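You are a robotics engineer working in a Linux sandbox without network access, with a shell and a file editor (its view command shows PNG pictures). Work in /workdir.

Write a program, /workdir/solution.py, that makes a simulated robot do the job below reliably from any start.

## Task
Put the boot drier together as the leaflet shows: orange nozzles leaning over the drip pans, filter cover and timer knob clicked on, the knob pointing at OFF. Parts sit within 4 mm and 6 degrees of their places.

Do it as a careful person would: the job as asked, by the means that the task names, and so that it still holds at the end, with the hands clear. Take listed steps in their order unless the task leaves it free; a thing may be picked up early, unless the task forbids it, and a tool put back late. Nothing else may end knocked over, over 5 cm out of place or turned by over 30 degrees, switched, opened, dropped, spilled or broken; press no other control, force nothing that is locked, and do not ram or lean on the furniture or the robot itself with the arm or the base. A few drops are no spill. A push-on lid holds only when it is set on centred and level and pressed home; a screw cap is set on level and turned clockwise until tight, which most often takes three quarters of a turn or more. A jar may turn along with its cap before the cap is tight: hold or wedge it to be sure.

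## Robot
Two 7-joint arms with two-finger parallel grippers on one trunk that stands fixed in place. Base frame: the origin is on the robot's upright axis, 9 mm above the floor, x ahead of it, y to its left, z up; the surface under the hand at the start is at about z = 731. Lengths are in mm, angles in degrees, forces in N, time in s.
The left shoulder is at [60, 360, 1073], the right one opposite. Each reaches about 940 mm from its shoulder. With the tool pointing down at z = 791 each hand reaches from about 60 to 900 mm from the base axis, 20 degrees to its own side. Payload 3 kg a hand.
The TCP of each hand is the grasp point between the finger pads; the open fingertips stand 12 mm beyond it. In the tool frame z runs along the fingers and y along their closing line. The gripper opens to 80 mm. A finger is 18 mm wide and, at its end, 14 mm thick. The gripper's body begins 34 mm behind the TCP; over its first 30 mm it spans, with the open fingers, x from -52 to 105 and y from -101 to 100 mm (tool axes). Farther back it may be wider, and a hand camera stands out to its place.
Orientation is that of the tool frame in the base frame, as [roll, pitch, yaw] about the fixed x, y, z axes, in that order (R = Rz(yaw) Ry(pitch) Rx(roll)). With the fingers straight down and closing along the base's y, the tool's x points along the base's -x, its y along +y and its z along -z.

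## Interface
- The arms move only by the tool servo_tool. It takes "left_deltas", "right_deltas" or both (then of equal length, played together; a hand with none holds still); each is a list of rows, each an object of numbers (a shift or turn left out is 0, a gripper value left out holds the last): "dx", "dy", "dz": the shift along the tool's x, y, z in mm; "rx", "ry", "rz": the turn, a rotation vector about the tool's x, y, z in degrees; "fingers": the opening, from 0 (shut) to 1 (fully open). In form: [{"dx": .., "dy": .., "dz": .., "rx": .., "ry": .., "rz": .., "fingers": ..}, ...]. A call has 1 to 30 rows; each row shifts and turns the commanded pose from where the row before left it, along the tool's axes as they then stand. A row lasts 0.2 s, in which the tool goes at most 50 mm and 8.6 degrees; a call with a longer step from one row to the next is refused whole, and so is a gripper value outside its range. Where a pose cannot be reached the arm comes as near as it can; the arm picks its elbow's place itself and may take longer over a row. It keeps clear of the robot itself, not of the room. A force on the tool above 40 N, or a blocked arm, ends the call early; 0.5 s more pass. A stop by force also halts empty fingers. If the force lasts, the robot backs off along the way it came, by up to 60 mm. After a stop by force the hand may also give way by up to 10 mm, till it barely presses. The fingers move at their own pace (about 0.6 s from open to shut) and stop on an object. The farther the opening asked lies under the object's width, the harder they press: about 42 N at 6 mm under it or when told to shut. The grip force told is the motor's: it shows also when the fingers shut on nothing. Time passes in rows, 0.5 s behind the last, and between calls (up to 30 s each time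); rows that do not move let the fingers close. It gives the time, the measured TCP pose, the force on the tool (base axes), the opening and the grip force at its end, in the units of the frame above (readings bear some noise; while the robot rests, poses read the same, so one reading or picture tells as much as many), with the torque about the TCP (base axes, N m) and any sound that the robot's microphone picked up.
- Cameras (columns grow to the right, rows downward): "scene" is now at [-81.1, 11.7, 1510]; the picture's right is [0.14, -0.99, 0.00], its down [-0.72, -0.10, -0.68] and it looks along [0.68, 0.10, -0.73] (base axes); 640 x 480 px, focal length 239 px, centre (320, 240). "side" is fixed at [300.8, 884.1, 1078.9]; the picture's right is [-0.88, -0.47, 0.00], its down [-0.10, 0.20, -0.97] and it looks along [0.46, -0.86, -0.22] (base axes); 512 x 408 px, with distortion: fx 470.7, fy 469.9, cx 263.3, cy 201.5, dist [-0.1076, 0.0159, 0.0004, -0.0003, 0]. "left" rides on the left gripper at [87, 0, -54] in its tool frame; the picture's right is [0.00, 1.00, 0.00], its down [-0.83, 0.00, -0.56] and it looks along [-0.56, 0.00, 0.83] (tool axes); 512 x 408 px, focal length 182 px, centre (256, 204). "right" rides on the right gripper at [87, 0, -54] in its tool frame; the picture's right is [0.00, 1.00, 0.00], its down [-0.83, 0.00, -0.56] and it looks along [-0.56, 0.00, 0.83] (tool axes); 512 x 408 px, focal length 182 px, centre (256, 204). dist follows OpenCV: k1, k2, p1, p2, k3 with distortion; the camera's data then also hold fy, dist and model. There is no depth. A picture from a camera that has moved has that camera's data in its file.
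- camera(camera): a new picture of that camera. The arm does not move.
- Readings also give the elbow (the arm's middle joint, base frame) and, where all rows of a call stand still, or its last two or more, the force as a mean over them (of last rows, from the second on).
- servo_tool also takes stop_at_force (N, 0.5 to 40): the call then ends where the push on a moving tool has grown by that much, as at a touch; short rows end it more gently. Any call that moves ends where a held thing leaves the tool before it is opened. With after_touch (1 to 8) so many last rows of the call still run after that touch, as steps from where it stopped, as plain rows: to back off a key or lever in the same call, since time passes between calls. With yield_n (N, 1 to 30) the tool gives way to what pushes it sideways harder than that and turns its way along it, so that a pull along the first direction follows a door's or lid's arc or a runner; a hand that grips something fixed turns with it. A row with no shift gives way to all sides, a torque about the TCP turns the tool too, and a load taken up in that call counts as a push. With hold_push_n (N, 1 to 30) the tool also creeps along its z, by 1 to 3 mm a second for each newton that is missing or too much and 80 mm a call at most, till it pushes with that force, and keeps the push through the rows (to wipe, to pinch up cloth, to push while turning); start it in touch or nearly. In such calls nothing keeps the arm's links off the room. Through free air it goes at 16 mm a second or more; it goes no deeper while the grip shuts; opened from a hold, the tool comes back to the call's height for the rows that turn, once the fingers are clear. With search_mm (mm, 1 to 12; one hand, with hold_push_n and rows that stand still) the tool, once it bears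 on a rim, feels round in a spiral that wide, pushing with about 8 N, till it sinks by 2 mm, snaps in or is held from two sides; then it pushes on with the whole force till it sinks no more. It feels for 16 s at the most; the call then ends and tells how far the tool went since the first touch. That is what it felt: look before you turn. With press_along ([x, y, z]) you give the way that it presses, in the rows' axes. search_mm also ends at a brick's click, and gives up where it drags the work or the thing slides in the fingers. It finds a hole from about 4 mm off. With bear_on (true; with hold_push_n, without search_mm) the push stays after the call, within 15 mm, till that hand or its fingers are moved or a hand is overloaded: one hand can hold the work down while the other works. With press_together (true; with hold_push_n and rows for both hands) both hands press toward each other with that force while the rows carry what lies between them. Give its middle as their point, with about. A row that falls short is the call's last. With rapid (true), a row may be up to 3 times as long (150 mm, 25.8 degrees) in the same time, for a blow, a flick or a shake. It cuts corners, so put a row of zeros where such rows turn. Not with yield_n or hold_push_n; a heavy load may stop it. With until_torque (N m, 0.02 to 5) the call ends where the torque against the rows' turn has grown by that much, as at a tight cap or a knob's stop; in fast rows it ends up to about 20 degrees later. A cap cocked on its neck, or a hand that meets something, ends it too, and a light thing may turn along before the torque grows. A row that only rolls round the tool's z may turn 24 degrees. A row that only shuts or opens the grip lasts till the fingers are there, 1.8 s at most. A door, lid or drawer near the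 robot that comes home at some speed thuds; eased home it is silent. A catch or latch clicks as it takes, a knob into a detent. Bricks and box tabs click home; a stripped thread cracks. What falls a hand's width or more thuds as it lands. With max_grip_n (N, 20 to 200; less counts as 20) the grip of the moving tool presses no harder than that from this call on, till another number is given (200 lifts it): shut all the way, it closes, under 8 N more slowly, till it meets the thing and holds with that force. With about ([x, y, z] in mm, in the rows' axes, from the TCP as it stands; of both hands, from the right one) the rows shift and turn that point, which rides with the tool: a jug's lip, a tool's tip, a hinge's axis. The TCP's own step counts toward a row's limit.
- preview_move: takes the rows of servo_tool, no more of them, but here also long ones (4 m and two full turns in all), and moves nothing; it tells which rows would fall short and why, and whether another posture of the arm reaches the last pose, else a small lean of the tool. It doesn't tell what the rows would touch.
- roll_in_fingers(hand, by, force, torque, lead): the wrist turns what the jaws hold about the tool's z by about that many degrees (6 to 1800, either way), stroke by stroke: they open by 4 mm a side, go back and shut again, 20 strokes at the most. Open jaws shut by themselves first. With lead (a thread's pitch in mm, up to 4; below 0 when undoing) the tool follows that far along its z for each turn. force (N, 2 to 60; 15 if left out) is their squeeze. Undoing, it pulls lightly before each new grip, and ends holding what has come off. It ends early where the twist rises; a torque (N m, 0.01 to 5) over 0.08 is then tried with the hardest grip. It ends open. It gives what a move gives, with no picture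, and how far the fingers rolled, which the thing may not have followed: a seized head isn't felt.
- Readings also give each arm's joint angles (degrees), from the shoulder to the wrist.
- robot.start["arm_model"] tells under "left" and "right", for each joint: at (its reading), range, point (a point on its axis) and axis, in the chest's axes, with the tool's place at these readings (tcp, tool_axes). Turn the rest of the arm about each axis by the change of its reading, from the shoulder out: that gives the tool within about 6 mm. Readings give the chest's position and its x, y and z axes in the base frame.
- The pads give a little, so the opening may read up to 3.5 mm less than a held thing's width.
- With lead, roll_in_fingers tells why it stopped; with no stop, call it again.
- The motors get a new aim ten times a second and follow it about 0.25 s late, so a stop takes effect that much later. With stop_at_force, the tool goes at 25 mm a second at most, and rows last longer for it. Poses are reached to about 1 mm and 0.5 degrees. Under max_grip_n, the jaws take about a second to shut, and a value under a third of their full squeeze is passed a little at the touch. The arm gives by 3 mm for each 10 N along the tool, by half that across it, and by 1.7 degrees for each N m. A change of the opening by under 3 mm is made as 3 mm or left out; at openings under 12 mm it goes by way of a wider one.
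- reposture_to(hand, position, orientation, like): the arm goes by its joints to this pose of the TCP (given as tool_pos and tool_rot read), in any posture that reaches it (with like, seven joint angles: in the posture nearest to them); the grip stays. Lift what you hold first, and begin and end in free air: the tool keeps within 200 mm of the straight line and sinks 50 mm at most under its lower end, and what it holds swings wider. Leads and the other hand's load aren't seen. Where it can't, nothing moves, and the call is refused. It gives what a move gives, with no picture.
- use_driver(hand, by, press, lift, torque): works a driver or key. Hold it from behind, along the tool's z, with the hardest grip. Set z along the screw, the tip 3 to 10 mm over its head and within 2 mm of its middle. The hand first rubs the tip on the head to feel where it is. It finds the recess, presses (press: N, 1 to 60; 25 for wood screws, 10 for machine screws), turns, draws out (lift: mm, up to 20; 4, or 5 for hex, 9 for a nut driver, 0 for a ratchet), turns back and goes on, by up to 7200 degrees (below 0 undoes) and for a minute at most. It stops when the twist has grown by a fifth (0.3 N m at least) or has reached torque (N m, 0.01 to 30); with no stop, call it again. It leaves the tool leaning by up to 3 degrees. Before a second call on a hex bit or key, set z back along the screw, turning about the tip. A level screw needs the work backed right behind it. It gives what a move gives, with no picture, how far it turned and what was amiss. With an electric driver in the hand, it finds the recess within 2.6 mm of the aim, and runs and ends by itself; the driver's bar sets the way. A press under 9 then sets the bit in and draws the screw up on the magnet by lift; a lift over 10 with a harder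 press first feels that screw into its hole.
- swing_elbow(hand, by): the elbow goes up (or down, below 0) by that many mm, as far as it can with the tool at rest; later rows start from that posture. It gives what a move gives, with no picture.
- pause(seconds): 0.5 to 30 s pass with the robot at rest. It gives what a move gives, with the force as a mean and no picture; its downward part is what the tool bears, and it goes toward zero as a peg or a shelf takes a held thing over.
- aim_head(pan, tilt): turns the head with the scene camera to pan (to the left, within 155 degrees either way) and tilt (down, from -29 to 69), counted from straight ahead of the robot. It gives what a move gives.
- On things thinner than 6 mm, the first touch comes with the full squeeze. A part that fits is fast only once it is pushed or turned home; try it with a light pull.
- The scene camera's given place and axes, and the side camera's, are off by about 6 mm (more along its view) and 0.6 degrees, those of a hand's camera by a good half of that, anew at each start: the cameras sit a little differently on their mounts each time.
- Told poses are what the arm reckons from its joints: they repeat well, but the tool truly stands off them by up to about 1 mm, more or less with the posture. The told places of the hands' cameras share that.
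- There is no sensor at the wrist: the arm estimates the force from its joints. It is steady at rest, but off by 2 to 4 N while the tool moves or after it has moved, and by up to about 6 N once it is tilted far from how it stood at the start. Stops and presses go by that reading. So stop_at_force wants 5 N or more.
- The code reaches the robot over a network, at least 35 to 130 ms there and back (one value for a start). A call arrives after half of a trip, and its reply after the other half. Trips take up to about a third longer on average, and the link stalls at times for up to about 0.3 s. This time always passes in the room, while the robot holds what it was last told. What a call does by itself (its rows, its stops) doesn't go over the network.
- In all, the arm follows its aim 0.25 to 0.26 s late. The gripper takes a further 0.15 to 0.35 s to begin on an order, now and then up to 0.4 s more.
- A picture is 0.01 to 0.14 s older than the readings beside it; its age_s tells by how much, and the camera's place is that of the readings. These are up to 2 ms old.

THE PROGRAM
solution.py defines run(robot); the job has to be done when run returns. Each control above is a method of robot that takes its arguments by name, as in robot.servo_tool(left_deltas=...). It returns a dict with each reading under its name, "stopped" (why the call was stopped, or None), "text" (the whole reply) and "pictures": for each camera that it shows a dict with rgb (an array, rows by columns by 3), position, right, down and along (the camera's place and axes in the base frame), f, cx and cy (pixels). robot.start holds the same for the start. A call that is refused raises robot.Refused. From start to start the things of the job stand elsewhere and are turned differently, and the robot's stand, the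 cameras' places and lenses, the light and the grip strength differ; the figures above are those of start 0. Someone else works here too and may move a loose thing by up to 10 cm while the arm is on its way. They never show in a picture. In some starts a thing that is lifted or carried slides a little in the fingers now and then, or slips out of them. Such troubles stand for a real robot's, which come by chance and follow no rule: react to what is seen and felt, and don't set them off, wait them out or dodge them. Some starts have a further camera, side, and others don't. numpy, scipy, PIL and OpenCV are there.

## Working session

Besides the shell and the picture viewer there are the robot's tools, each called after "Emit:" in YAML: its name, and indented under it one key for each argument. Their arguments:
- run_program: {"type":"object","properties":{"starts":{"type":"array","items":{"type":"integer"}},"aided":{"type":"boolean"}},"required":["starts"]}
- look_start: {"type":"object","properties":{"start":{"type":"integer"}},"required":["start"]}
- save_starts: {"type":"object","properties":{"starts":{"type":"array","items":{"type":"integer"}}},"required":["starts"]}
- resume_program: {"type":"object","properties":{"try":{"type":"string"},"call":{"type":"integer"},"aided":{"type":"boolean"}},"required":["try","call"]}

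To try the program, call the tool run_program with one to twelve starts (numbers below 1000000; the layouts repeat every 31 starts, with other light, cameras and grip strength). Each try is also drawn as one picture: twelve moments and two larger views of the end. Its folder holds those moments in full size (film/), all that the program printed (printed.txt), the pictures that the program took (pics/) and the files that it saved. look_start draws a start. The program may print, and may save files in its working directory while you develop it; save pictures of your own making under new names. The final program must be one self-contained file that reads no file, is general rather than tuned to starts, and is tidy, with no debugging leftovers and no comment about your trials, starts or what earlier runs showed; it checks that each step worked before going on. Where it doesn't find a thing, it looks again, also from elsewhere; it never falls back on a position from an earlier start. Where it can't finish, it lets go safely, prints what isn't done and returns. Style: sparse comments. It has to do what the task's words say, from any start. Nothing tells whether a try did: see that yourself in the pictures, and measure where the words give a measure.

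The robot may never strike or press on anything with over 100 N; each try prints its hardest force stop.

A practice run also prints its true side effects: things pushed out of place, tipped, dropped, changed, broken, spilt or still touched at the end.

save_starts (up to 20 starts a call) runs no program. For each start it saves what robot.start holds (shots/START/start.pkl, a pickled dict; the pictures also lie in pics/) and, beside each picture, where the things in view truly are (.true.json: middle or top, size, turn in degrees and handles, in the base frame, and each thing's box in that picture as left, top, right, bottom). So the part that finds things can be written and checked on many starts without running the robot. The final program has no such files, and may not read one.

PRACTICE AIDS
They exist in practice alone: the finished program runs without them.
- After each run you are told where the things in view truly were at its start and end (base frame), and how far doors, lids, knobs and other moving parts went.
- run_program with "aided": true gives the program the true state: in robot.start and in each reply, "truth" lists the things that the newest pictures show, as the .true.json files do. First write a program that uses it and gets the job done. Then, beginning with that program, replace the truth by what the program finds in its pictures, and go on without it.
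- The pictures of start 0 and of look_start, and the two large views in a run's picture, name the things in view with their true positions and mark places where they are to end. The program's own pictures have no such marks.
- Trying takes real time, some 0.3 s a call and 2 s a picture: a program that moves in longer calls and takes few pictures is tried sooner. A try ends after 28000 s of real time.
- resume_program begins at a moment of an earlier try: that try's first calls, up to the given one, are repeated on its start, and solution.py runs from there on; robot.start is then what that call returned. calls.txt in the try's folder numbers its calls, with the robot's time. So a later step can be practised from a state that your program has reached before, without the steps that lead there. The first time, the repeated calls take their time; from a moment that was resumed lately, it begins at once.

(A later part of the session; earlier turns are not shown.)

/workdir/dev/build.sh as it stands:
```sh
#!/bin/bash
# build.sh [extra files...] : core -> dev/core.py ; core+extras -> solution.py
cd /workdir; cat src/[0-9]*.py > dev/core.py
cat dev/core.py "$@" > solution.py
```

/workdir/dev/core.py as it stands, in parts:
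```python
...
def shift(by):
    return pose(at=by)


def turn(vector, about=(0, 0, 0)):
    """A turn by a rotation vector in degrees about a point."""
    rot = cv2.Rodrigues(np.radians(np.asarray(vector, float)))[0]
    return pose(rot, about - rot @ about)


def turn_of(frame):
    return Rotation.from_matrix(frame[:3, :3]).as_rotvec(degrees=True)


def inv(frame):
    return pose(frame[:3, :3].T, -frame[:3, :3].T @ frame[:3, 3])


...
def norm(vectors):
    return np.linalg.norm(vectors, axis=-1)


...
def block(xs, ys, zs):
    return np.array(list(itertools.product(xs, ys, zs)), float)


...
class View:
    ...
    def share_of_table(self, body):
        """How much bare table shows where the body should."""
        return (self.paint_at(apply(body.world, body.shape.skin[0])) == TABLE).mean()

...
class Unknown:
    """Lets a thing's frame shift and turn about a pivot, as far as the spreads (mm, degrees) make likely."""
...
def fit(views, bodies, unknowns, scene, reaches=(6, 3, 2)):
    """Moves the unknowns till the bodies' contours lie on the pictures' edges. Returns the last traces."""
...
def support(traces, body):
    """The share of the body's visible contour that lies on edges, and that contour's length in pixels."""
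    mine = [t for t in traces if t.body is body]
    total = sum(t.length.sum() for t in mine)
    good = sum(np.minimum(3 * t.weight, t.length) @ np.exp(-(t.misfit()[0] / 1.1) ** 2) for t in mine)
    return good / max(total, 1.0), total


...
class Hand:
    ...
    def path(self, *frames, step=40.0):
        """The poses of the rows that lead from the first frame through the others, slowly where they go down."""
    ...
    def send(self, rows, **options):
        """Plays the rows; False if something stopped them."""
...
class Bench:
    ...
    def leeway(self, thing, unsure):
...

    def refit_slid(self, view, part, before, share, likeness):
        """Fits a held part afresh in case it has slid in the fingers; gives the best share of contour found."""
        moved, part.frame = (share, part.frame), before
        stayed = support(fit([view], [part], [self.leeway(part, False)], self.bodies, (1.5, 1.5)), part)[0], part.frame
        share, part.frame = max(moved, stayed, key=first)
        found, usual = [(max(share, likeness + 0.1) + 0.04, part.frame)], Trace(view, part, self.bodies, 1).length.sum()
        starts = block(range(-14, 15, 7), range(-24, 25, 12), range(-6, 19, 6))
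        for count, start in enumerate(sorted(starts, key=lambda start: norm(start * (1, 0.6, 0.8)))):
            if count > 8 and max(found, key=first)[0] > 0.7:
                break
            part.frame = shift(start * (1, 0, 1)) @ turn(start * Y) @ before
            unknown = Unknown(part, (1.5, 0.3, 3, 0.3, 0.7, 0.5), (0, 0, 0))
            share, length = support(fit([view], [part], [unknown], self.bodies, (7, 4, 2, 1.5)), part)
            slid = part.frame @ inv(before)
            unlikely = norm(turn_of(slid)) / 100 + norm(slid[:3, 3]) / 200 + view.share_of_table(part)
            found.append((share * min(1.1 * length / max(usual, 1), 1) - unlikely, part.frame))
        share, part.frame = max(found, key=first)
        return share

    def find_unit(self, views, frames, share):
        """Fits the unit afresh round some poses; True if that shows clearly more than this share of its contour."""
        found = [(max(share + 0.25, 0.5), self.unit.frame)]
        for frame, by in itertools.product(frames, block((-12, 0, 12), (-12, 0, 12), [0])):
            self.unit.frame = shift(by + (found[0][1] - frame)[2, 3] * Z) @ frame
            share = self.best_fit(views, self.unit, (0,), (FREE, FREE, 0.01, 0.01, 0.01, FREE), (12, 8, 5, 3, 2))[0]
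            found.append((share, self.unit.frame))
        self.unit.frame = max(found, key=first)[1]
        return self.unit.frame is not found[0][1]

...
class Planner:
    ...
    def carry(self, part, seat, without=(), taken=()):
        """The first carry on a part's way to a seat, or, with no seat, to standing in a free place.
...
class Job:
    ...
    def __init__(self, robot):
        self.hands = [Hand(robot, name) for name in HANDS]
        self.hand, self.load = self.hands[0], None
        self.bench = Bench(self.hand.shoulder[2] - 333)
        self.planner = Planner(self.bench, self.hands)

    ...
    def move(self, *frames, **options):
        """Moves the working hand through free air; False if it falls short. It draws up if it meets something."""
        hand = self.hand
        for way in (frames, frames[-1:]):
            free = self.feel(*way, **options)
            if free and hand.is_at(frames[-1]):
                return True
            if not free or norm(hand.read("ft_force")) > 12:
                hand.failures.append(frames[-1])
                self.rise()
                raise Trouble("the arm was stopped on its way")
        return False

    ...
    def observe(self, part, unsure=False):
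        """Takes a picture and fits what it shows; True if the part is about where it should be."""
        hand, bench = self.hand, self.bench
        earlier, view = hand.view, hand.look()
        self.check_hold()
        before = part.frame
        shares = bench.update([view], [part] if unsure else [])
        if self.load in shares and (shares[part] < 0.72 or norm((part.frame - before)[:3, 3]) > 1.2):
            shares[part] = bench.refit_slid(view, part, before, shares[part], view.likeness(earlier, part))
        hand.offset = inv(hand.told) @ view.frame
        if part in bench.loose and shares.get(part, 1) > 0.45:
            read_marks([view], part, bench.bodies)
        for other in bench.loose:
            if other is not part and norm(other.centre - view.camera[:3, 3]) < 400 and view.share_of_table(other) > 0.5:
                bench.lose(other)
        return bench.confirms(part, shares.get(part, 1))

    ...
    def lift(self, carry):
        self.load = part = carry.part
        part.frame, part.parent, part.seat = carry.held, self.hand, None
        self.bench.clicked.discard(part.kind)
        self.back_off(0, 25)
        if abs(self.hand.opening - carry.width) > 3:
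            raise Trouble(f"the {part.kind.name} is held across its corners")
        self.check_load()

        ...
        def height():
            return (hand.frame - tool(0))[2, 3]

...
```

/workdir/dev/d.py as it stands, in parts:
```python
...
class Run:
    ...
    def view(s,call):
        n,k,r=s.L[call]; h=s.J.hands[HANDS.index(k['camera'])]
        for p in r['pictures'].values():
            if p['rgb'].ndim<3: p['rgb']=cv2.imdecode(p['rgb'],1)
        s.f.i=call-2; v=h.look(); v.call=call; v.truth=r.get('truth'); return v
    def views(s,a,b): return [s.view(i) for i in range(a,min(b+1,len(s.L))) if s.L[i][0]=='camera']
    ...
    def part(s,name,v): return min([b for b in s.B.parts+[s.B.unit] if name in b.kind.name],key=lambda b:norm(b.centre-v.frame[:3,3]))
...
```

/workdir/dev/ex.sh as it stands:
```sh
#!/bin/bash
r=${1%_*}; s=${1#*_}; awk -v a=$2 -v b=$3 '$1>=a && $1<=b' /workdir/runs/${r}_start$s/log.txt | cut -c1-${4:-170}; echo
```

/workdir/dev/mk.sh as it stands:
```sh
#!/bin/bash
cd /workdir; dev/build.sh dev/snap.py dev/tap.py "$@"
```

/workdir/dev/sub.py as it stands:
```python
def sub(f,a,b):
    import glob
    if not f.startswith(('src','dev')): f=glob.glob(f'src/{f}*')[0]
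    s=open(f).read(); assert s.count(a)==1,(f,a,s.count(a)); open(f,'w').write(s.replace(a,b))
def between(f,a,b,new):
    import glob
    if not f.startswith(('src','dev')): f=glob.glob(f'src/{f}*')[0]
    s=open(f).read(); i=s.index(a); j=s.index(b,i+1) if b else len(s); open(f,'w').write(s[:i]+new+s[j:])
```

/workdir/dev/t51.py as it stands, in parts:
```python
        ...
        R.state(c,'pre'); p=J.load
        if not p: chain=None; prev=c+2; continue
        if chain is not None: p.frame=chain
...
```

```bash
cd /workdir && python3 - <<'E'
import sys; sys.path.insert(0,'dev')
from sub import *
between('70','''        if self.load in shares and (shares''','''        hand.offset = inv(hand.told)''','''        if self.load in shares:
            likeness = view.likeness(earlier, part)
            self.steady = self.steady[-2:] * int(likeness > 0.35) + [view]
            if shares[part] < 0.72 or norm((part.frame - before)[:3, 3]) > 1.2:
                shares[part] = bench.refit_slid(self.steady, part, before, likeness)
''')
sub('70','''self.hand, self.load = self.hands[0], None''','''self.hand, self.load = self.hands[0], None
        self.steady = []  # pictures between which the load hasn't moved in the fingers''')
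sub('70','''        self.load = part = carry.part
''','''        self.load = part = carry.part
        self.steady = []
''')
between('50','''    def refit_slid(''','''    def find_unit''','''    def refit_slid(self, views, part, before, likeness):
        """Fits a held part afresh in case it has slid in the fingers; gives the best share of contour found."""
        found = []
        for part.frame in (part.frame, before):
            share, usual = support(fit(views, [part], [self.leeway(part, False)], self.bodies, (2, 1.5)), part)
            found.append((share, part.frame))
        share, frame = max(found, key=first)
        found.append((max(share, likeness + 0.1) + 0.04, frame))
        starts = block(range(-14, 15, 7), range(-24, 25, 12), range(-6, 19, 6))
        for count, start in enumerate(sorted(starts, key=lambda start: norm(start * (1, 0.6, 0.8)))):
            if count > 8 and max(found, key=first)[0] > 0.7:
                break
            part.frame = shift(start * (1, 0, 1)) @ turn(start * Y) @ before
            unknown = Unknown(part, (1.5, 0.3, 3, 0.3, 0.7, 0.5), (0, 0, 0))
            share, length = support(fit(views, [part], [unknown], self.bodies, (7, 4, 2, 1.5)), part)
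            slid = part.frame @ inv(before)
            unlikely = norm(turn_of(slid)) / 100 + norm(slid[:3, 3]) / 200 + views[-1].share_of_table(part)
            found.append((share * min(1.1 * length / max(usual, 1), 1) - unlikely, part.frame))
        share, part.frame = max(found, key=first)
        return share

''')
sub('70','''        hand = self.hand
        if height() > 2.5 + kind.clicks:
            hand.send([{}] * 3, hold_push_n=9, search_mm=search, press_along=hand.downward)
''','''        hand, caught_at = self.hand, np.inf
        while (2.5 if caught_at == np.inf else 7) < height() < caught_at - 5:
            caught_at = height()
            hand.send([{}] * 3, hold_push_n=9, search_mm=search, press_along=hand.downward)
''')
sub('dev/t51.py','if not p: chain=None;','if not p: chain=None; J.steady=[];')
E
dev/mk.sh;export OMP_NUM_THREADS=1; time (python3 dev/t51.py 024 020 > /tmp/a.txt 2>&1 &  python3 dev/t51.py 021 > /tmp/b.txt 2>&1; wait); tail -n 30 /tmp/a.txt; tail -n 30 /tmp/b.txt; dev/ex.sh 024_306 338 360 150;  dev/ex.sh 024_309 192 203 150
```

```text
020_start112 141 timer knob 2.7 2.7
020_start231 180 air filter 17.3 17.2
020_start231 228 air filter 17.9 17.8
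020_start231 323 air filter 16.0 16.6
020_start231 332 air filter 3.5 1.1
020_start231 557 drip pan 2.6 2.6
020_start96 67 filter cover 2.4 1.3
020_start96 142 drip pan 2.6 2.6
024_start306 348 boot duct 1.9 0.4
024_start306 358 boot duct 2.6 2.7
024_start308 461 boot nozzle 3.8 3.8
024_start309 186 drip pan 1.5 0.4
024_start309 232 glove duct 0.5 2.2
024_start309 254 glove duct 3.3 1.2
024_start310 69 filter cover 3.1 1.2
024_start310 75 filter cover 3.1 0.4
024_start310 81 filter cover 3.2 0.9
air filter 23 [2.98 2.89] [17.87 17.78]
filter cover 16 [1.41 0.92] [3.16 2.3 ]
timer knob 11 [1.15 1.13] [2.68 2.7 ]
cedar block 10 [0.72 0.72] [1.22 1.22]
drip pan 20 [1.15 1.1 ] [2.6  2.63]
glove duct 20 [0.94 0.92] [3.28 2.18]
glove paddle 20 [0.71 0.71] [1.62 1.62]
boot duct 23 [1.09 1.04] [2.61 2.66]
boot nozzle 19 [1.24 1.27] [3.79 3.79]
021_start231 365 glove duct 3.1 3.1
021_start302 44 air filter 2.6 2.6
021_start302 66 filter cover 2.8 2.8
021_start302 314 boot duct 2.5 2.5
air filter 8 [1.08 1.17] [2.63 2.61]
filter cover 8 [0.94 0.94] [2.85 2.85]
timer knob 7 [0.71 0.71] [1.02 1.02]
cedar block 7 [0.41 0.41] [1.03 1.03]
drip pan 14 [1.   1.03] [1.54 1.79]
glove duct 14 [1.06 1.03] [3.11 3.11]
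glove paddle 14 [0.71 0.75] [2.24 2.24]
boot duct 14 [0.83 0.83] [2.54 2.53]
boot nozzle 14 [0.86 0.9 ] [1.45 1.45]
338    grip 44.2 34.2 [ 1.5 -0.8  2.1]
341    see [-0.4 -1.3 -1.1] no88 bd79 ('held', [-1.2, -0.0, 0.0], [0.1, -0.0, -0.1])
341    SLID? 0.80 -> 0.84 [-1.2  0.1  0. ] [ 0.1 -0.  -0.1]
345    see [-1.1 -0.1 -1.6] pa83 kn76 no82 bd71 co63 ('held', [0.2, -0.2, -0.0], [0.0, -0.0, -0.0])
345    SLID? 0.71 -> 0.84 [ 2.  -0.1  5.9] [ 0.1  0.3 -0.1]
348    see [-0.6 -1.5 -0.9] pa97 gp48 kn76 no79 bd81 co71 ('held', [-0.1, 0.0, -0.0], [-0.0, 0.0, 0.0])
349    push -3.6 -> -3.6 False [ 1.4 -1.3  1. ]
353    see [-0.4 -2.  -0.7] pa96 gp45 kn84 no80 bd88 co66 ('held', [0.1, 0.0, -0.0], [-0.0, -0.0, 0.0])
354    push -3.2 -> -3.2 False [ 1.4 -1.3  0.6]
358    see [-0.6 -1.9 -0.7] pa93 gp40 kn79 no79 bd86 co77 ('held', [-0.0, 0.0, -0.0], [-0.0, -0.0, 0.0])
359    push -3.5 -> -3.5 False [ 2.  -0.3  0.8]
360 PRINT the boot duct doesn't go in

197    see [-0.3  0.7 -1. ] U77 pa94 co94 gp86 ce83 bd77 kn49 gd61
199    grip 25.5 42.3 [ 0.1 -0.4  0.7]
201 PRINT no proper hold on the glove duct

real	1m53.506s
user	2m51.127s
sys	0m1.032s
```

Emit:
run_program:
  starts: [311,312,313,314,315,316,317,318,319,320,321,322]
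  aided: true

```text
start 311: the program ran to its end; ended at 182 s after 92 calls; force stops 0; side effects: bd knob is still touched; picture: runs/025_start311/film.png
truly, at the start (base frame, mm): drier unit middle [648.0, 77.0, 777.0], turned -88.0 degrees; boot duct middle [590.0, 364.0, 789.0], turned -127.0 degrees; boot nozzle middle [733.0, 275.0, 786.0], turned -127.0 degrees; glove duct middle [493.0, 148.0, 769.0], turned -8.0 degrees; glove paddle middle [857.0, 304.0, 787.0], turned 118.0 degrees; drip pan middle [478.0, 217.0, 750.0], turned -102.0 degrees; boot duct middle [826.0, 91.0, 789.0], turned 128.0 degrees; boot nozzle middle [807.0, -181.0, 786.0], turned 69.0 degrees; glove duct middle [807.0, -46.0, 769.0], turned -105.0 degrees; glove paddle middle [696.0, -187.0, 787.0], turned -47.0 degrees; drip pan middle [512.0, -154.0, 750.0], turned -84.0 degrees; air filter middle [424.0, 87.0, 752.0], turned 22.0 degrees; cedar block middle [411.0, -126.0, 754.0], turned 77.0 degrees; filter cover middle [484.0, 11.0, 755.0], turned -73.0 degrees; timer knob middle [699.0, -269.0, 751.0], turned 18.0 degrees
truly, at the end (base frame, mm): drier unit middle [648.0, 77.0, 777.0], turned -88.0 degrees; boot duct middle [590.0, 364.0, 789.0], turned -127.0 degrees; boot nozzle middle [733.0, 275.0, 786.0], turned -127.0 degrees; glove duct middle [493.0, 148.0, 769.0], turned -8.0 degrees; glove paddle middle [857.0, 304.0, 787.0], turned 118.0 degrees; drip pan middle [478.0, 217.0, 750.0], turned -102.0 degrees; boot duct middle [826.0, 91.0, 789.0], turned 128.0 degrees; boot nozzle middle [807.0, -181.0, 786.0], turned 69.0 degrees; glove duct middle [807.0, -46.0, 769.0], turned -105.0 degrees; glove paddle middle [696.0,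 -187.0, 787.0], turned -47.0 degrees; drip pan middle [512.0, -154.0, 750.0], turned -84.0 degrees; air filter middle [606.0, 105.0, 806.0], turned -88.0 degrees; cedar block middle [411.0, -126.0, 754.0], turned 77.0 degrees; filter cover middle [605.0, 106.0, 808.0], turned 92.0 degrees; timer knob middle [699.0, -269.0, 776.0], turned 18.0 degrees; leaflet middle [1000.0, -169.0, 874.0], turned -90.0 degrees
n.py", line 1827, in lift
    self.check_load()
    ~~~~~~~~~~~~~~~^^
  File "solution.py", line 1830, in check_load
    if not self.observe(self.load):
           ~~~~~~~~~~~~^^^^^^^^^^^
  File "solution.py", line 1976, in g
    r=f(*a,**k)
  File "solution.py", line 1749, in observe
    shares[part] = bench.refit_slid(self.steady, part, before, likeness)
                   ~~~~~~~~~~~~~~~~^^^^^^^^^^^^^^^^^^^^^^^^^^^^^^^^^^^^^
  File "solution.py", line 1977, in g
    if after: after(r,b,*a,**k)
              ~~~~~^^^^^^^^^^^^
TypeError: <lambda>() missing 1 required positional argument: 'l'

start 312: the program ran to its end; ended at 94 s after 40 calls; force stops 0; side effects: bd filter is still touched; picture: runs/025_start312/film.png
truly, at the start (base frame, mm): drier unit middle [667.0, 175.0, 768.0], turned -86.0 degrees; boot duct middle [454.0, 285.0, 781.0], turned 131.0 degrees; boot nozzle middle [669.0, 503.0, 778.0], turned -4.0 degrees; glove duct middle [858.0, 126.0, 761.0], turned 73.0 degrees; glove paddle middle [718.0, 371.0, 779.0], turned 138.0 degrees; drip pan middle [536.0, 435.0, 742.0], turned -144.0 degrees; boot duct middle [763.0, -41.0, 781.0], turned -21.0 degrees; boot nozzle middle [797.0, -163.0, 778.0], turned -72.0 degrees; glove duct middle [431.0, -17.0, 761.0], turned 153.0 degrees; glove paddle middle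 [616.0, -231.0, 779.0], turned -58.0 degrees; drip pan middle [559.0, -36.0, 742.0], turned 165.0 degrees; air filter middle [483.0, 202.0, 744.0], turned -95.0 degrees; cedar block middle [696.0, -264.0, 746.0], turned 162.0 degrees; filter cover middle [443.0, 107.0, 747.0], turned 132.0 degrees; timer knob middle [710.0, -160.0, 743.0], turned 4.0 degrees
truly, at the end (base frame, mm): drier unit middle [667.0, 175.0, 768.0], turned -86.0 degrees; boot duct middle [454.0, 285.0, 781.0], turned 131.0 degrees; boot nozzle middle [669.0, 503.0, 778.0], turned -4.0 degrees; glove duct middle [858.0, 126.0, 761.0], turned 73.0 degrees; glove paddle middle [718.0, 371.0, 779.0], turned 138.0 degrees; drip pan middle [536.0, 435.0, 742.0], turned -144.0 degrees; boot duct middle [763.0, -41.0, 781.0], turned -21.0 degrees; boot nozzle middle [797.0, -163.0, 778.0], turned -72.0 degrees; glove duct middle [431.0, -17.0, 761.0], turned 153.0 degrees; glove paddle middle [616.0, -231.0, 779.0], turned -58.0 degrees; drip pan middle [559.0, -36.0, 742.0], turned 165.0 degrees; air filter middle [483.0, 201.0, 769.0], turned -95.0 degrees; cedar block middle [696.0, -264.0, 746.0], turned 162.0 degrees; filter cover middle [443.0, 107.0, 747.0], turned 132.0 degrees; timer knob middle [710.0, -160.0, 743.0], turned 4.0 degrees; splash guard middle [702.0, -778.0, 744.0], turned -85.0 degrees
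n.py", line 1827, in lift
    self.check_load()
    ~~~~~~~~~~~~~~~^^
  File "solution.py", line 1830, in check_load
    if not self.observe(self.load):
           ~~~~~~~~~~~~^^^^^^^^^^^
  File "solution.py", line 1976, in g
    r=f(*a,**k)
  File "solution.py", line 1749, in observe
    shares[part] = bench.refit_slid(self.steady, part, before, likeness)
                   ~~~~~~~~~~~~~~~~^^^^^^^^^^^^^^^^^^^^^^^^^^^^^^^^^^^^^
  File "solution.py", line 1977, in g
    if after: after(r,b,*a,**k)
              ~~~~~^^^^^^^^^^^^
TypeError: <lambda>() missing 1 required positional argument: 'l'

start 313: the program ran to its end; ended at 95 s after 39 calls; force stops 0; side effects: bd filter is still touched; picture: runs/025_start313/film.png
truly, at the start (base frame, mm): drier unit middle [674.0, 23.0, 770.0], turned -88.0 degrees; boot duct middle [673.0, 237.0, 782.0], turned -24.0 degrees; boot nozzle middle [765.0, 245.0, 780.0], turned -37.0 degrees; glove duct middle [876.0, 21.0, 762.0], turned 93.0 degrees; glove paddle middle [679.0, 389.0, 781.0], turned -94.0 degrees; drip pan middle [389.0, 215.0, 744.0], turned -91.0 degrees; boot duct middle [598.0, -367.0, 782.0], turned 41.0 degrees; boot nozzle middle [596.0, -227.0, 780.0], turned 56.0 degrees; glove duct middle [828.0, -289.0, 762.0], turned -56.0 degrees; glove paddle middle [490.0, -42.0, 781.0], turned 127.0 degrees; drip pan middle [542.0, -123.0, 744.0], turned 80.0 degrees; air filter middle [524.0, 59.0, 746.0], turned -65.0 degrees; cedar block middle [712.0, -186.0, 748.0], turned 125.0 degrees; filter cover middle [407.0, 87.0, 749.0], turned 149.0 degrees; timer knob middle [545.0, -301.0, 745.0], turned 39.0 degrees
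truly, at the end (base frame, mm): drier unit middle [674.0, 23.0, 770.0], turned -88.0 degrees; boot duct middle [673.0, 237.0, 782.0], turned -24.0 degrees; boot nozzle middle [765.0, 245.0, 780.0], turned -37.0 degrees; glove duct middle [876.0, 21.0, 762.0], turned 93.0 degrees; glove paddle middle [679.0, 389.0, 781.0], turned -94.0 degrees; drip pan middle [389.0, 215.0, 744.0], turned -91.0 degrees; boot duct middle [598.0, -367.0, 782.0], turned 41.0 degrees; boot nozzle middle [596.0, -227.0, 780.0], turned 56.0 degrees; glove duct middle [828.0, -289.0, 762.0], turned -56.0 degrees; glove paddle middle [490.0, -42.0, 781.0], turned 127.0 degrees; drip pan middle [542.0, -123.0, 744.0], turned 80.0 degrees; air filter middle [523.0, 60.0, 770.0], turned -65.0 degrees; cedar block middle [712.0, -186.0, 748.0], turned 125.0 degrees; filter cover middle [407.0, 87.0, 749.0], turned 149.0 degrees; timer knob middle [545.0, -301.0, 745.0], turned 39.0 degrees; splash guard middle [636.0, -909.0, 746.0], turned -88.0 degrees
n.py", line 1827, in lift
    self.check_load()
    ~~~~~~~~~~~~~~~^^
  File "solution.py", line 1830, in check_load
    if not self.observe(self.load):
           ~~~~~~~~~~~~^^^^^^^^^^^
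  File "solution.py", line 1976, in g
    r=f(*a,**k)
  File "solution.py", line 1749, in observe
    shares[part] = bench.refit_slid(self.steady, part, before, likeness)
                   ~~~~~~~~~~~~~~~~^^^^^^^^^^^^^^^^^^^^^^^^^^^^^^^^^^^^^
  File "solution.py", line 1977, in g
    if after: after(r,b,*a,**k)
              ~~~~~^^^^^^^^^^^^
TypeError: <lambda>() missing 1 required positional argument: 'l'

start 314: the program ran to its end; ended at 96 s after 43 calls; force stops 0; side effects: bd filter is still touched; picture: runs/025_start314/film.png
truly, at the start (base frame, mm): drier unit middle [718.0, 118.0, 779.0], turned -85.0 degrees; boot duct middle [860.0, 257.0, 791.0], turned 14.0 degrees; boot nozzle middle [696.0, 486.0, 789.0], turned -153.0 degrees; glove duct middle [815.0, 324.0, 771.0], turned -6.0 degrees; glove paddle middle [663.0, 333.0, 790.0], turned -144.0 degrees; drip pan middle [525.0, 312.0, 753.0], turned 125.0 degrees; boot duct middle [721.0, -79.0, 791.0], turned -57.0 degrees; boot nozzle middle [815.0, -160.0, 789.0], turned -31.0 degrees; glove duct middle [640.0, -106.0, 771.0], turned 77.0 degrees; glove paddle middle [783.0, -255.0, 790.0], turned -149.0 degrees; drip pan middle [525.0, -40.0, 753.0], turned -147.0 degrees; air filter middle [450.0, 171.0, 755.0], turned -134.0 degrees; cedar block middle [719.0, -255.0, 757.0], turned 138.0 degrees; filter cover middle [453.0, 63.0, 758.0], turned 63.0 degrees; timer knob middle [548.0, -205.0, 754.0], turned 56.0 degrees
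truly, at the end (base frame, mm): drier unit middle [718.0, 118.0, 779.0], turned -85.0 degrees; boot duct middle [860.0, 257.0, 791.0], turned 14.0 degrees; boot nozzle middle [696.0, 486.0, 789.0], turned -153.0 degrees; glove duct middle [815.0, 324.0, 771.0], turned -6.0 degrees; glove paddle middle [663.0, 333.0, 790.0], turned -144.0 degrees; drip pan middle [525.0, 312.0, 753.0], turned 125.0 degrees; boot duct middle [721.0, -79.0, 791.0], turned -57.0 degrees; boot nozzle middle [815.0, -160.0, 789.0], turned -31.0 degrees; glove duct middle [640.0, -106.0, 771.0], turned 77.0 degrees; glove paddle middle [783.0, -255.0, 790.0], turned -149.0 degrees; drip pan middle [525.0, -40.0, 753.0], turned -147.0 degrees; air filter middle [672.0, 143.0, 858.0], turned -85.0 degrees; cedar block middle [719.0, -255.0, 757.0], turned 138.0 degrees; filter cover middle [453.0, 63.0, 758.0], turned 63.0 degrees; timer knob middle [548.0, -205.0, 754.0], turned 56.0 degrees; splash guard middle [748.0, -807.0, 755.0], turned -83.0 degrees
", line 1846, in set_down
    self.check_load()
    ~~~~~~~~~~~~~~~^^
  File "solution.py", line 1830, in check_load
    if not self.observe(self.load):
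           ~~~~~~~~~~~~^^^^^^^^^^^
  File "solution.py", line 1976, in g
    r=f(*a,**k)
  File "solution.py", line 1749, in observe
    shares[part] = bench.refit_slid(self.steady, part, before, likeness)
                   ~~~~~~~~~~~~~~~~^^^^^^^^^^^^^^^^^^^^^^^^^^^^^^^^^^^^^
  File "solution.py", line 1977, in g
    if after: after(r,b,*a,**k)
              ~~~~~^^^^^^^^^^^^
TypeError: <lambda>() missing 1 required positional argument: 'l'

start 315: the program ran to its end; ended at 152 s after 74 calls; force stops 0; side effects: bd filter is still touched; picture: runs/025_start315/film.png
truly, at the start (base frame, mm): drier unit middle [752.0, 252.0, 780.0], turned -6.0 degrees; boot duct middle [446.0, 504.0, 792.0], turned 9.0 degrees; boot nozzle middle [657.0, 426.0, 789.0], turned -54.0 degrees; glove duct middle [537.0, 508.0, 772.0], turned -70.0 degrees; glove paddle middle [842.0, 440.0, 790.0], turned -1.0 degrees; drip pan middle [481.0, 388.0, 753.0], turned 55.0 degrees; boot duct middle [487.0, 70.0, 792.0], turned 144.0 degrees; boot nozzle middle [733.0, -28.0, 789.0], turned 66.0 degrees; glove duct middle [638.0, 95.0, 772.0], turned -46.0 degrees; glove paddle middle [732.0, -137.0, 790.0], turned -91.0 degrees; drip pan middle [585.0, -44.0, 753.0], turned -98.0 degrees; air filter middle [512.0, 152.0, 755.0], turned 162.0 degrees; cedar block middle [661.0, -57.0, 757.0], turned -10.0 degrees; filter cover middle [537.0, 264.0, 758.0], turned -71.0 degrees; timer knob middle [619.0, -219.0, 754.0], turned -55.0 degrees
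truly, at the end (base frame, mm): drier unit middle [730.0, 238.0, 780.0], turned -3.0 degrees; boot duct middle [446.0, 504.0, 792.0], turned 9.0 degrees; boot nozzle middle [657.0, 426.0, 789.0], turned -54.0 degrees; glove duct middle [537.0, 508.0, 772.0], turned -70.0 degrees; glove paddle middle [842.0, 440.0, 790.0], turned -1.0 degrees; drip pan middle [481.0, 388.0, 753.0], turned 55.0 degrees; boot duct middle [487.0, 70.0, 792.0], turned 144.0 degrees; boot nozzle middle [733.0, -28.0, 789.0], turned 66.0 degrees; glove duct middle [638.0, 95.0, 772.0], turned -46.0 degrees; glove paddle middle [732.0, -137.0, 790.0], turned -91.0 degrees; drip pan middle [585.0, -44.0, 753.0], turned -98.0 degrees; air filter middle [512.0, 153.0, 780.0], turned 162.0 degrees; cedar block middle [661.0, -57.0, 757.0], turned -10.0 degrees; filter cover middle [441.0, -140.0, 758.0], turned 90.0 degrees; timer knob middle [619.0, -219.0, 754.0], turned -55.0 degrees; pot stand middle [652.0, -923.0, 779.0], turned -86.0 degrees
n.py", line 1827, in lift
    self.check_load()
    ~~~~~~~~~~~~~~~^^
  File "solution.py", line 1830, in check_load
    if not self.observe(self.load):
           ~~~~~~~~~~~~^^^^^^^^^^^
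  File "solution.py", line 1976, in g
    r=f(*a,**k)
  File "solution.py", line 1749, in observe
    shares[part] = bench.refit_slid(self.steady, part, before, likeness)
                   ~~~~~~~~~~~~~~~~^^^^^^^^^^^^^^^^^^^^^^^^^^^^^^^^^^^^^
  File "solution.py", line 1977, in g
    if after: after(r,b,*a,**k)
              ~~~~~^^^^^^^^^^^^
TypeError: <lambda>() missing 1 required positional argument: 'l'

start 316: the program ran to its end; ended at 88 s after 39 calls; force stops 0; side effects: bd filter is still touched; picture: runs/025_start316/film.png
truly, at the start (base frame, mm): drier unit middle [764.0, 46.0, 780.0], turned -94.0 degrees; boot duct middle [567.0, 347.0, 792.0], turned -52.0 degrees; boot nozzle middle [783.0, 278.0, 789.0], turned -54.0 degrees; glove duct middle [909.0, 425.0, 772.0], turned -82.0 degrees; glove paddle middle [646.0, 416.0, 790.0], turned 9.0 degrees; drip pan middle [583.0, 254.0, 753.0], turned 117.0 degrees; boot duct middle [570.0, -196.0, 792.0], turned 0.0 degrees; boot nozzle middle [770.0, -180.0, 789.0], turned -164.0 degrees; glove duct middle [620.0, -190.0, 772.0], turned -79.0 degrees; glove paddle middle [881.0, -76.0, 790.0], turned -71.0 degrees; drip pan middle [519.0, -9.0, 753.0], turned -120.0 degrees; air filter middle [552.0, 135.0, 755.0], turned 95.0 degrees; cedar block middle [428.0, -49.0, 757.0], turned 134.0 degrees; filter cover middle [617.0, 9.0, 758.0], turned -40.0 degrees; timer knob middle [440.0, -116.0, 754.0], turned 152.0 degrees
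truly, at the end (base frame, mm): drier unit middle [764.0, 46.0, 780.0], turned -94.0 degrees; boot duct middle [567.0, 347.0, 792.0], turned -52.0 degrees; boot nozzle middle [783.0, 278.0, 789.0], turned -54.0 degrees; glove duct middle [909.0, 425.0, 772.0], turned -82.0 degrees; glove paddle middle [646.0, 416.0, 790.0], turned 9.0 degrees; drip pan middle [583.0, 254.0, 753.0], turned 117.0 degrees; boot duct middle [570.0, -196.0, 792.0], turned 0.0 degrees; boot nozzle middle [770.0, -180.0, 789.0], turned -164.0 degrees; glove duct middle [620.0, -190.0, 772.0], turned -79.0 degrees; glove paddle middle [881.0, -76.0, 790.0], turned -71.0 degrees; drip pan middle [519.0, -9.0, 753.0], turned -120.0 degrees; air filter middle [551.0, 135.0, 780.0], turned 95.0 degrees; cedar block middle [428.0, -49.0, 757.0], turned 134.0 degrees; filter cover middle [617.0, 9.0, 758.0], turned -40.0 degrees; timer knob middle [440.0, -116.0, 754.0], turned 152.0 degrees; splash guard middle [610.0, -850.0, 755.0], turned -93.0 degrees
n.py", line 1827, in lift
    self.check_load()
    ~~~~~~~~~~~~~~~^^
  File "solution.py", line 1830, in check_load
    if not self.observe(self.load):
           ~~~~~~~~~~~~^^^^^^^^^^^
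  File "solution.py", line 1976, in g
    r=f(*a,**k)
  File "solution.py", line 1749, in observe
    shares[part] = bench.refit_slid(self.steady, part, before, likeness)
                   ~~~~~~~~~~~~~~~~^^^^^^^^^^^^^^^^^^^^^^^^^^^^^^^^^^^^^
  File "solution.py", line 1977, in g
    if after: after(r,b,*a,**k)
              ~~~~~^^^^^^^^^^^^
TypeError: <lambda>() missing 1 required positional argument: 'l'

start 317: the program ran to its end; ended at 141 s after 56 calls; force stops 0; side effects: bd filter is still touched; picture: runs/025_start317/film.png
truly, at the start (base frame, mm): drier unit middle [783.0, 37.0, 768.0], turned -99.0 degrees; boot duct middle [903.0, 26.0, 780.0], turned 165.0 degrees; boot nozzle middle [797.0, 288.0, 778.0], turned 89.0 degrees; glove duct middle [876.0, 403.0, 760.0], turned -117.0 degrees; glove paddle middle [628.0, 368.0, 779.0], turned 113.0 degrees; drip pan middle [654.0, 229.0, 742.0], turned -169.0 degrees; boot duct middle [805.0, -367.0, 780.0], turned 109.0 degrees; boot nozzle middle [849.0, -212.0, 778.0], turned 121.0 degrees; glove duct middle [652.0, 27.0, 760.0], turned 171.0 degrees; glove paddle middle [751.0, -245.0, 779.0], turned -20.0 degrees; drip pan middle [544.0, -150.0, 742.0], turned -172.0 degrees; air filter middle [603.0, 162.0, 744.0], turned 172.0 degrees; cedar block middle [637.0, -134.0, 746.0], turned 156.0 degrees; filter cover middle [569.0, 47.0, 747.0], turned 37.0 degrees; timer knob middle [568.0, -267.0, 743.0], turned 51.0 degrees
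truly, at the end (base frame, mm): drier unit middle [783.0, 37.0, 768.0], turned -99.0 degrees; boot duct middle [903.0, 26.0, 780.0], turned 165.0 degrees; boot nozzle middle [797.0, 288.0, 778.0], turned 89.0 degrees; glove duct middle [876.0, 403.0, 760.0], turned -117.0 degrees; glove paddle middle [628.0, 368.0, 779.0], turned 113.0 degrees; drip pan middle [654.0, 229.0, 742.0], turned -169.0 degrees; boot duct middle [805.0, -367.0, 780.0], turned 109.0 degrees; boot nozzle middle [849.0, -212.0, 778.0], turned 121.0 degrees; glove duct middle [652.0, 27.0, 760.0], turned 171.0 degrees; glove paddle middle [751.0, -245.0, 779.0], turned -20.0 degrees; drip pan middle [544.0, -150.0, 742.0], turned -172.0 degrees; air filter middle [561.0, 220.0, 768.0], turned 172.0 degrees; cedar block middle [637.0, -134.0, 746.0], turned 156.0 degrees; filter cover middle [569.0, 47.0, 747.0], turned 37.0 degrees; timer knob middle [568.0, -267.0, 743.0], turned 51.0 degrees; splash guard middle [527.0, -889.0, 744.0], turned -100.0 degrees
34 the air filter isn't where it was
n.py", line 1827, in lift
    self.check_load()
    ~~~~~~~~~~~~~~~^^
  File "solution.py", line 1830, in check_load
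    if not self.observe(self.load):
           ~~~~~~~~~~~~^^^^^^^^^^^
  File "solution.py", line 1976, in g
    r=f(*a,**k)
  File "solution.py", line 1749, in observe
    shares[part] = bench.refit_slid(self.steady, part, before, likeness)
                   ~~~~~~~~~~~~~~~~^^^^^^^^^^^^^^^^^^^^^^^^^^^^^^^^^^^^^
  File "solution.py", line 1977, in g
    if after: after(r,b,*a,**k)
              ~~~~~^^^^^^^^^^^^
TypeError: <lambda>() missing 1 required positional argument: 'l'

start 318: the program ran to its end; ended at 84 s after 37 calls; force stops 0; side effects: bd filter is still touched; picture: runs/025_start318/film.png
truly, at the start (base frame, mm): drier unit middle [715.0, 75.0, 770.0], turned -98.0 degrees; boot duct middle [806.0, 491.0, 782.0], turned 100.0 degrees; boot nozzle middle [917.0, 256.0, 779.0], turned 126.0 degrees; glove duct middle [533.0, 232.0, 762.0], turned 85.0 degrees; glove paddle middle [712.0, 346.0, 780.0], turned -150.0 degrees; drip pan middle [431.0, 263.0, 743.0], turned 87.0 degrees; boot duct middle [458.0, -151.0, 782.0], turned 150.0 degrees; boot nozzle middle [676.0, -126.0, 779.0], turned -94.0 degrees; glove duct middle [828.0, -178.0, 762.0], turned 162.0 degrees; glove paddle middle [763.0, -156.0, 780.0], turned -131.0 degrees; drip pan middle [577.0, -172.0, 743.0], turned 74.0 degrees; air filter middle [549.0, 36.0, 745.0], turned -138.0 degrees; cedar block middle [698.0, -222.0, 747.0], turned 68.0 degrees; filter cover middle [436.0, 73.0, 748.0], turned -21.0 degrees; timer knob middle [607.0, -252.0, 744.0], turned -142.0 degrees
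truly, at the end (base frame, mm): drier unit middle [715.0, 75.0, 770.0], turned -98.0 degrees; boot duct middle [806.0, 491.0, 782.0], turned 100.0 degrees; boot nozzle middle [917.0, 256.0, 779.0], turned 126.0 degrees; glove duct middle [533.0, 232.0, 762.0], turned 85.0 degrees; glove paddle middle [712.0, 346.0, 780.0], turned -150.0 degrees; drip pan middle [431.0, 263.0, 743.0], turned 87.0 degrees; boot duct middle [458.0, -151.0, 782.0], turned 150.0 degrees; boot nozzle middle [676.0, -126.0, 779.0], turned -94.0 degrees; glove duct middle [828.0, -178.0, 762.0], turned 162.0 degrees; glove paddle middle [763.0, -156.0, 780.0], turned -131.0 degrees; drip pan middle [577.0, -172.0, 743.0], turned 74.0 degrees; air filter middle [549.0, 36.0, 770.0], turned -138.0 degrees; cedar block middle [698.0, -222.0, 747.0], turned 68.0 degrees; filter cover middle [436.0, 73.0, 748.0], turned -21.0 degrees; timer knob middle [607.0, -252.0, 744.0], turned -142.0 degrees
n.py", line 1827, in lift
    self.check_load()
    ~~~~~~~~~~~~~~~^^
  File "solution.py", line 1830, in check_load
    if not self.observe(self.load):
           ~~~~~~~~~~~~^^^^^^^^^^^
  File "solution.py", line 1976, in g
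    r=f(*a,**k)
  File "solution.py", line 1749, in observe
    shares[part] = bench.refit_slid(self.steady, part, before, likeness)
                   ~~~~~~~~~~~~~~~~^^^^^^^^^^^^^^^^^^^^^^^^^^^^^^^^^^^^^
  File "solution.py", line 1977, in g
    if after: after(r,b,*a,**k)
              ~~~~~^^^^^^^^^^^^
TypeError: <lambda>() missing 1 required positional argument: 'l'

start 319: the program ran to its end; ended at 111 s after 44 calls; force stops 0; side effects: bd filter is still touched; picture: runs/025_start319/film.png
truly, at the start (base frame, mm): drier unit middle [710.0, 6.0, 768.0], turned -84.0 degrees; boot duct middle [624.0, 201.0, 780.0], turned -28.0 degrees; boot nozzle middle [883.0, 247.0, 777.0], turned -9.0 degrees; glove duct middle [688.0, 309.0, 760.0], turned -132.0 degrees; glove paddle middle [444.0, 243.0, 778.0], turned 16.0 degrees; drip pan middle [412.0, 106.0, 741.0], turned 95.0 degrees; boot duct middle [830.0, -169.0, 780.0], turned -172.0 degrees; boot nozzle middle [823.0, -265.0, 777.0], turned 53.0 degrees; glove duct middle [596.0, -160.0, 760.0], turned -131.0 degrees; glove paddle middle [535.0, -99.0, 778.0], turned -33.0 degrees; drip pan middle [390.0, -105.0, 741.0], turned -61.0 degrees; air filter middle [472.0, -23.0, 743.0], turned -149.0 degrees; cedar block middle [491.0, 70.0, 745.0], turned 35.0 degrees; filter cover middle [556.0, 21.0, 747.0], turned -85.0 degrees; timer knob middle [706.0, -224.0, 742.0], turned 20.0 degrees
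truly, at the end (base frame, mm): drier unit middle [710.0, 6.0, 768.0], turned -84.0 degrees; boot duct middle [624.0, 201.0, 780.0], turned -28.0 degrees; boot nozzle middle [883.0, 247.0, 777.0], turned -9.0 degrees; glove duct middle [688.0, 309.0, 760.0], turned -132.0 degrees; glove paddle middle [444.0, 243.0, 778.0], turned 16.0 degrees; drip pan middle [412.0, 106.0, 741.0], turned 95.0 degrees; boot duct middle [830.0, -169.0, 780.0], turned -172.0 degrees; boot nozzle middle [823.0, -265.0, 777.0], turned 53.0 degrees; glove duct middle [596.0, -160.0, 760.0], turned -131.0 degrees; glove paddle middle [535.0, -99.0, 778.0], turned -33.0 degrees; drip pan middle [390.0, -105.0, 741.0], turned -61.0 degrees; air filter middle [665.0, 31.0, 846.0], turned -84.0 degrees; cedar block middle [491.0, 70.0, 745.0], turned 35.0 degrees; filter cover middle [556.0, 21.0, 747.0], turned -85.0 degrees; timer knob middle [706.0, -224.0, 742.0], turned 20.0 degrees; splash guard middle [747.0, -930.0, 743.0], turned -83.0 degrees
", line 1846, in set_down
    self.check_load()
    ~~~~~~~~~~~~~~~^^
  File "solution.py", line 1830, in check_load
    if not self.observe(self.load):
           ~~~~~~~~~~~~^^^^^^^^^^^
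  File "solution.py", line 1976, in g
    r=f(*a,**k)
  File "solution.py", line 1749, in observe
    shares[part] = bench.refit_slid(self.steady, part, before, likeness)
                   ~~~~~~~~~~~~~~~~^^^^^^^^^^^^^^^^^^^^^^^^^^^^^^^^^^^^^
  File "solution.py", line 1977, in g
    if after: after(r,b,*a,**k)
              ~~~~~^^^^^^^^^^^^
TypeError: <lambda>() missing 1 required positional argument: 'l'

start 320: the program ran to its end; ended at 90 s after 39 calls; force stops 0; side effects: bd filter is still touched; picture: runs/025_start320/film.png
truly, at the start (base frame, mm): drier unit middle [654.0, 116.0, 776.0], turned -92.0 degrees; boot duct middle [813.0, 250.0, 788.0], turned -84.0 degrees; boot nozzle middle [556.0, 422.0, 786.0], turned -7.0 degrees; glove duct middle [788.0, 318.0, 768.0], turned 93.0 degrees; glove paddle middle [689.0, 371.0, 787.0], turned 131.0 degrees; drip pan middle [443.0, 338.0, 750.0], turned -173.0 degrees; boot duct middle [744.0, -134.0, 788.0], turned -80.0 degrees; boot nozzle middle [677.0, -71.0, 786.0], turned -82.0 degrees; glove duct middle [671.0, -299.0, 768.0], turned 176.0 degrees; glove paddle middle [508.0, -94.0, 787.0], turned -152.0 degrees; drip pan middle [364.0, 79.0, 750.0], turned -94.0 degrees; air filter middle [516.0, 262.0, 752.0], turned -80.0 degrees; cedar block middle [410.0, 174.0, 754.0], turned -130.0 degrees; filter cover middle [487.0, 89.0, 755.0], turned -157.0 degrees; timer knob middle [403.0, -6.0, 751.0], turned 56.0 degrees; leaflet middle [963.0, -177.0, 873.0], turned -92.0 degrees
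truly, at the end (base frame, mm): drier unit middle [654.0, 116.0, 776.0], turned -92.0 degrees; boot duct middle [813.0, 250.0, 788.0], turned -84.0 degrees; boot nozzle middle [556.0, 422.0, 786.0], turned -7.0 degrees; glove duct middle [788.0, 318.0, 768.0], turned 93.0 degrees; glove paddle middle [689.0, 371.0, 787.0], turned 131.0 degrees; drip pan middle [443.0, 338.0, 750.0], turned -173.0 degrees; boot duct middle [744.0, -134.0, 788.0], turned -80.0 degrees; boot nozzle middle [677.0, -71.0, 786.0], turned -82.0 degrees; glove duct middle [671.0, -299.0, 768.0], turned 176.0 degrees; glove paddle middle [508.0, -94.0, 787.0], turned -152.0 degrees; drip pan middle [364.0, 79.0, 750.0], turned -94.0 degrees; air filter middle [516.0, 262.0, 777.0], turned -80.0 degrees; cedar block middle [410.0, 174.0, 754.0], turned -130.0 degrees; filter cover middle [487.0, 89.0, 755.0], turned -157.0 degrees; timer knob middle [403.0, -6.0, 751.0], turned 56.0 degrees; splash guard middle [571.0, -844.0, 752.0], turned -90.0 degrees
n.py", line 1827, in lift
    self.check_load()
    ~~~~~~~~~~~~~~~^^
  File "solution.py", line 1830, in check_load
    if not self.observe(self.load):
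           ~~~~~~~~~~~~^^^^^^^^^^^
  File "solution.py", line 1976, in g
    r=f(*a,**k)
  File "solution.py", line 1749, in observe
    shares[part] = bench.refit_slid(self.steady, part, before, likeness)
                   ~~~~~~~~~~~~~~~~^^^^^^^^^^^^^^^^^^^^^^^^^^^^^^^^^^^^^
  File "solution.py", line 1977, in g
    if after: after(r,b,*a,**k)
              ~~~~~^^^^^^^^^^^^
TypeError: <lambda>() missing 1 required positional argument: 'l'

start 321: the program ran to its end; ended at 97 s after 39 calls; force stops 0; side effects: bd filter is still touched; picture: runs/025_start321/film.png
truly, at the start (base frame, mm): drier unit middle [680.0, 80.0, 784.0], turned -108.0 degrees; boot duct middle [862.0, 341.0, 796.0], turned -18.0 degrees; boot nozzle middle [758.0, 306.0, 794.0], turned -176.0 degrees; glove duct middle [619.0, 366.0, 776.0], turned -58.0 degrees; glove paddle middle [689.0, 411.0, 795.0], turned -141.0 degrees; drip pan middle [324.0, 188.0, 758.0], turned -120.0 degrees; boot duct middle [699.0, -144.0, 796.0], turned 132.0 degrees; boot nozzle middle [603.0, -299.0, 794.0], turned -72.0 degrees; glove duct middle [561.0, -226.0, 776.0], turned -61.0 degrees; glove paddle middle [780.0, -163.0, 795.0], turned -175.0 degrees; drip pan middle [514.0, -136.0, 758.0], turned 157.0 degrees; air filter middle [485.0, 148.0, 760.0], turned 35.0 degrees; cedar block middle [414.0, -135.0, 762.0], turned 71.0 degrees; filter cover middle [449.0, 58.0, 763.0], turned -3.0 degrees; timer knob middle [460.0, -212.0, 759.0], turned -129.0 degrees
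truly, at the end (base frame, mm): drier unit middle [680.0, 80.0, 784.0], turned -108.0 degrees; boot duct middle [862.0, 341.0, 796.0], turned -18.0 degrees; boot nozzle middle [758.0, 306.0, 794.0], turned -176.0 degrees; glove duct middle [619.0, 366.0, 776.0], turned -58.0 degrees; glove paddle middle [689.0, 411.0, 795.0], turned -141.0 degrees; drip pan middle [324.0, 188.0, 758.0], turned -120.0 degrees; boot duct middle [699.0, -144.0, 796.0], turned 132.0 degrees; boot nozzle middle [603.0, -299.0, 794.0], turned -72.0 degrees; glove duct middle [561.0, -226.0, 776.0], turned -61.0 degrees; glove paddle middle [780.0, -163.0, 795.0], turned -175.0 degrees; drip pan middle [514.0, -136.0, 758.0], turned 157.0 degrees; air filter middle [485.0, 148.0, 784.0], turned 35.0 degrees; cedar block middle [414.0, -135.0, 762.0], turned 71.0 degrees; filter cover middle [449.0, 58.0, 763.0], turned -3.0 degrees; timer knob middle [460.0, -212.0, 759.0], turned -129.0 degrees; splash guard middle [546.0, -881.0, 760.0], turned -92.0 degrees
n.py", line 1827, in lift
    self.check_load()
    ~~~~~~~~~~~~~~~^^
  File "solution.py", line 1830, in check_load
    if not self.observe(self.load):
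           ~~~~~~~~~~~~^^^^^^^^^^^
  File "solution.py", line 1976, in g
    r=f(*a,**k)
  File "solution.py", line 1749, in observe
    shares[part] = bench.refit_slid(self.steady, part, before, likeness)
                   ~~~~~~~~~~~~~~~~^^^^^^^^^^^^^^^^^^^^^^^^^^^^^^^^^^^^^
  File "solution.py", line 1977, in g
    if after: after(r,b,*a,**k)
              ~~~~~^^^^^^^^^^^^
TypeError: <lambda>() missing 1 required positional argument: 'l'

start 322: the program ran to its end; ended at 225 s after 107 calls; force stops 0; side effects: bd filter is still touched; picture: runs/025_start322/film.png
truly, at the start (base frame, mm): drier unit middle [816.0, 1.0, 779.0], turned -179.0 degrees; boot duct middle [717.0, 384.0, 791.0], turned 47.0 degrees; boot nozzle middle [681.0, 187.0, 788.0], turned 165.0 degrees; glove duct middle [547.0, 299.0, 771.0], turned -174.0 degrees; glove paddle middle [803.0, 278.0, 789.0], turned -32.0 degrees; drip pan middle [346.0, 99.0, 752.0], turned -148.0 degrees; boot duct middle [573.0, -344.0, 791.0], turned 76.0 degrees; boot nozzle middle [647.0, -251.0, 788.0], turned 131.0 degrees; glove duct middle [633.0, -115.0, 771.0], turned -69.0 degrees; glove paddle middle [533.0, -281.0, 789.0], turned -8.0 degrees; drip pan middle [524.0, -129.0, 752.0], turned 3.0 degrees; air filter middle [506.0, 112.0, 754.0], turned -73.0 degrees; cedar block middle [522.0, 10.0, 756.0], turned 1.0 degrees; filter cover middle [599.0, -39.0, 757.0], turned 42.0 degrees; timer knob middle [447.0, -138.0, 753.0], turned 89.0 degrees; leaflet middle [886.0, -387.0, 876.0], turned -106.0 degrees
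truly, at the end (base frame, mm): drier unit middle [721.0, -7.0, 779.0], turned 177.0 degrees; boot duct middle [717.0, 384.0, 791.0], turned 47.0 degrees; boot nozzle middle [681.0, 187.0, 788.0], turned 165.0 degrees; glove duct middle [547.0, 299.0, 771.0], turned -174.0 degrees; glove paddle middle [803.0, 278.0, 789.0], turned -32.0 degrees; drip pan middle [346.0, 99.0, 752.0], turned -148.0 degrees; boot duct middle [573.0, -344.0, 791.0], turned 76.0 degrees; boot nozzle middle [647.0, -251.0, 788.0], turned 131.0 degrees; glove duct middle [462.0, -438.0, 771.0], turned 0.0 degrees; glove paddle middle [533.0, -281.0, 789.0], turned -8.0 degrees; drip pan middle [524.0, -129.0, 752.0], turned 3.0 degrees; air filter middle [506.0, 113.0, 779.0], turned -73.0 degrees; cedar block middle [522.0, 10.0, 756.0], turned 1.0 degrees; filter cover middle [403.0, -19.0, 757.0], turned -120.0 degrees; timer knob middle [447.0, -138.0, 753.0], turned 89.0 degrees; splash guard middle [523.0, -940.0, 754.0], turned -94.0 degrees
n.py", line 1827, in lift
    self.check_load()
    ~~~~~~~~~~~~~~~^^
  File "solution.py", line 1830, in check_load
    if not self.observe(self.load):
           ~~~~~~~~~~~~^^^^^^^^^^^
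  File "solution.py", line 1976, in g
    r=f(*a,**k)
  File "solution.py", line 1749, in observe
    shares[part] = bench.refit_slid(self.steady, part, before, likeness)
                   ~~~~~~~~~~~~~~~~^^^^^^^^^^^^^^^^^^^^^^^^^^^^^^^^^^^^^
  File "solution.py", line 1977, in g
    if after: after(r,b,*a,**k)
              ~~~~~^^^^^^^^^^^^
TypeError: <lambda>() missing 1 required positional argument: 'l'
```

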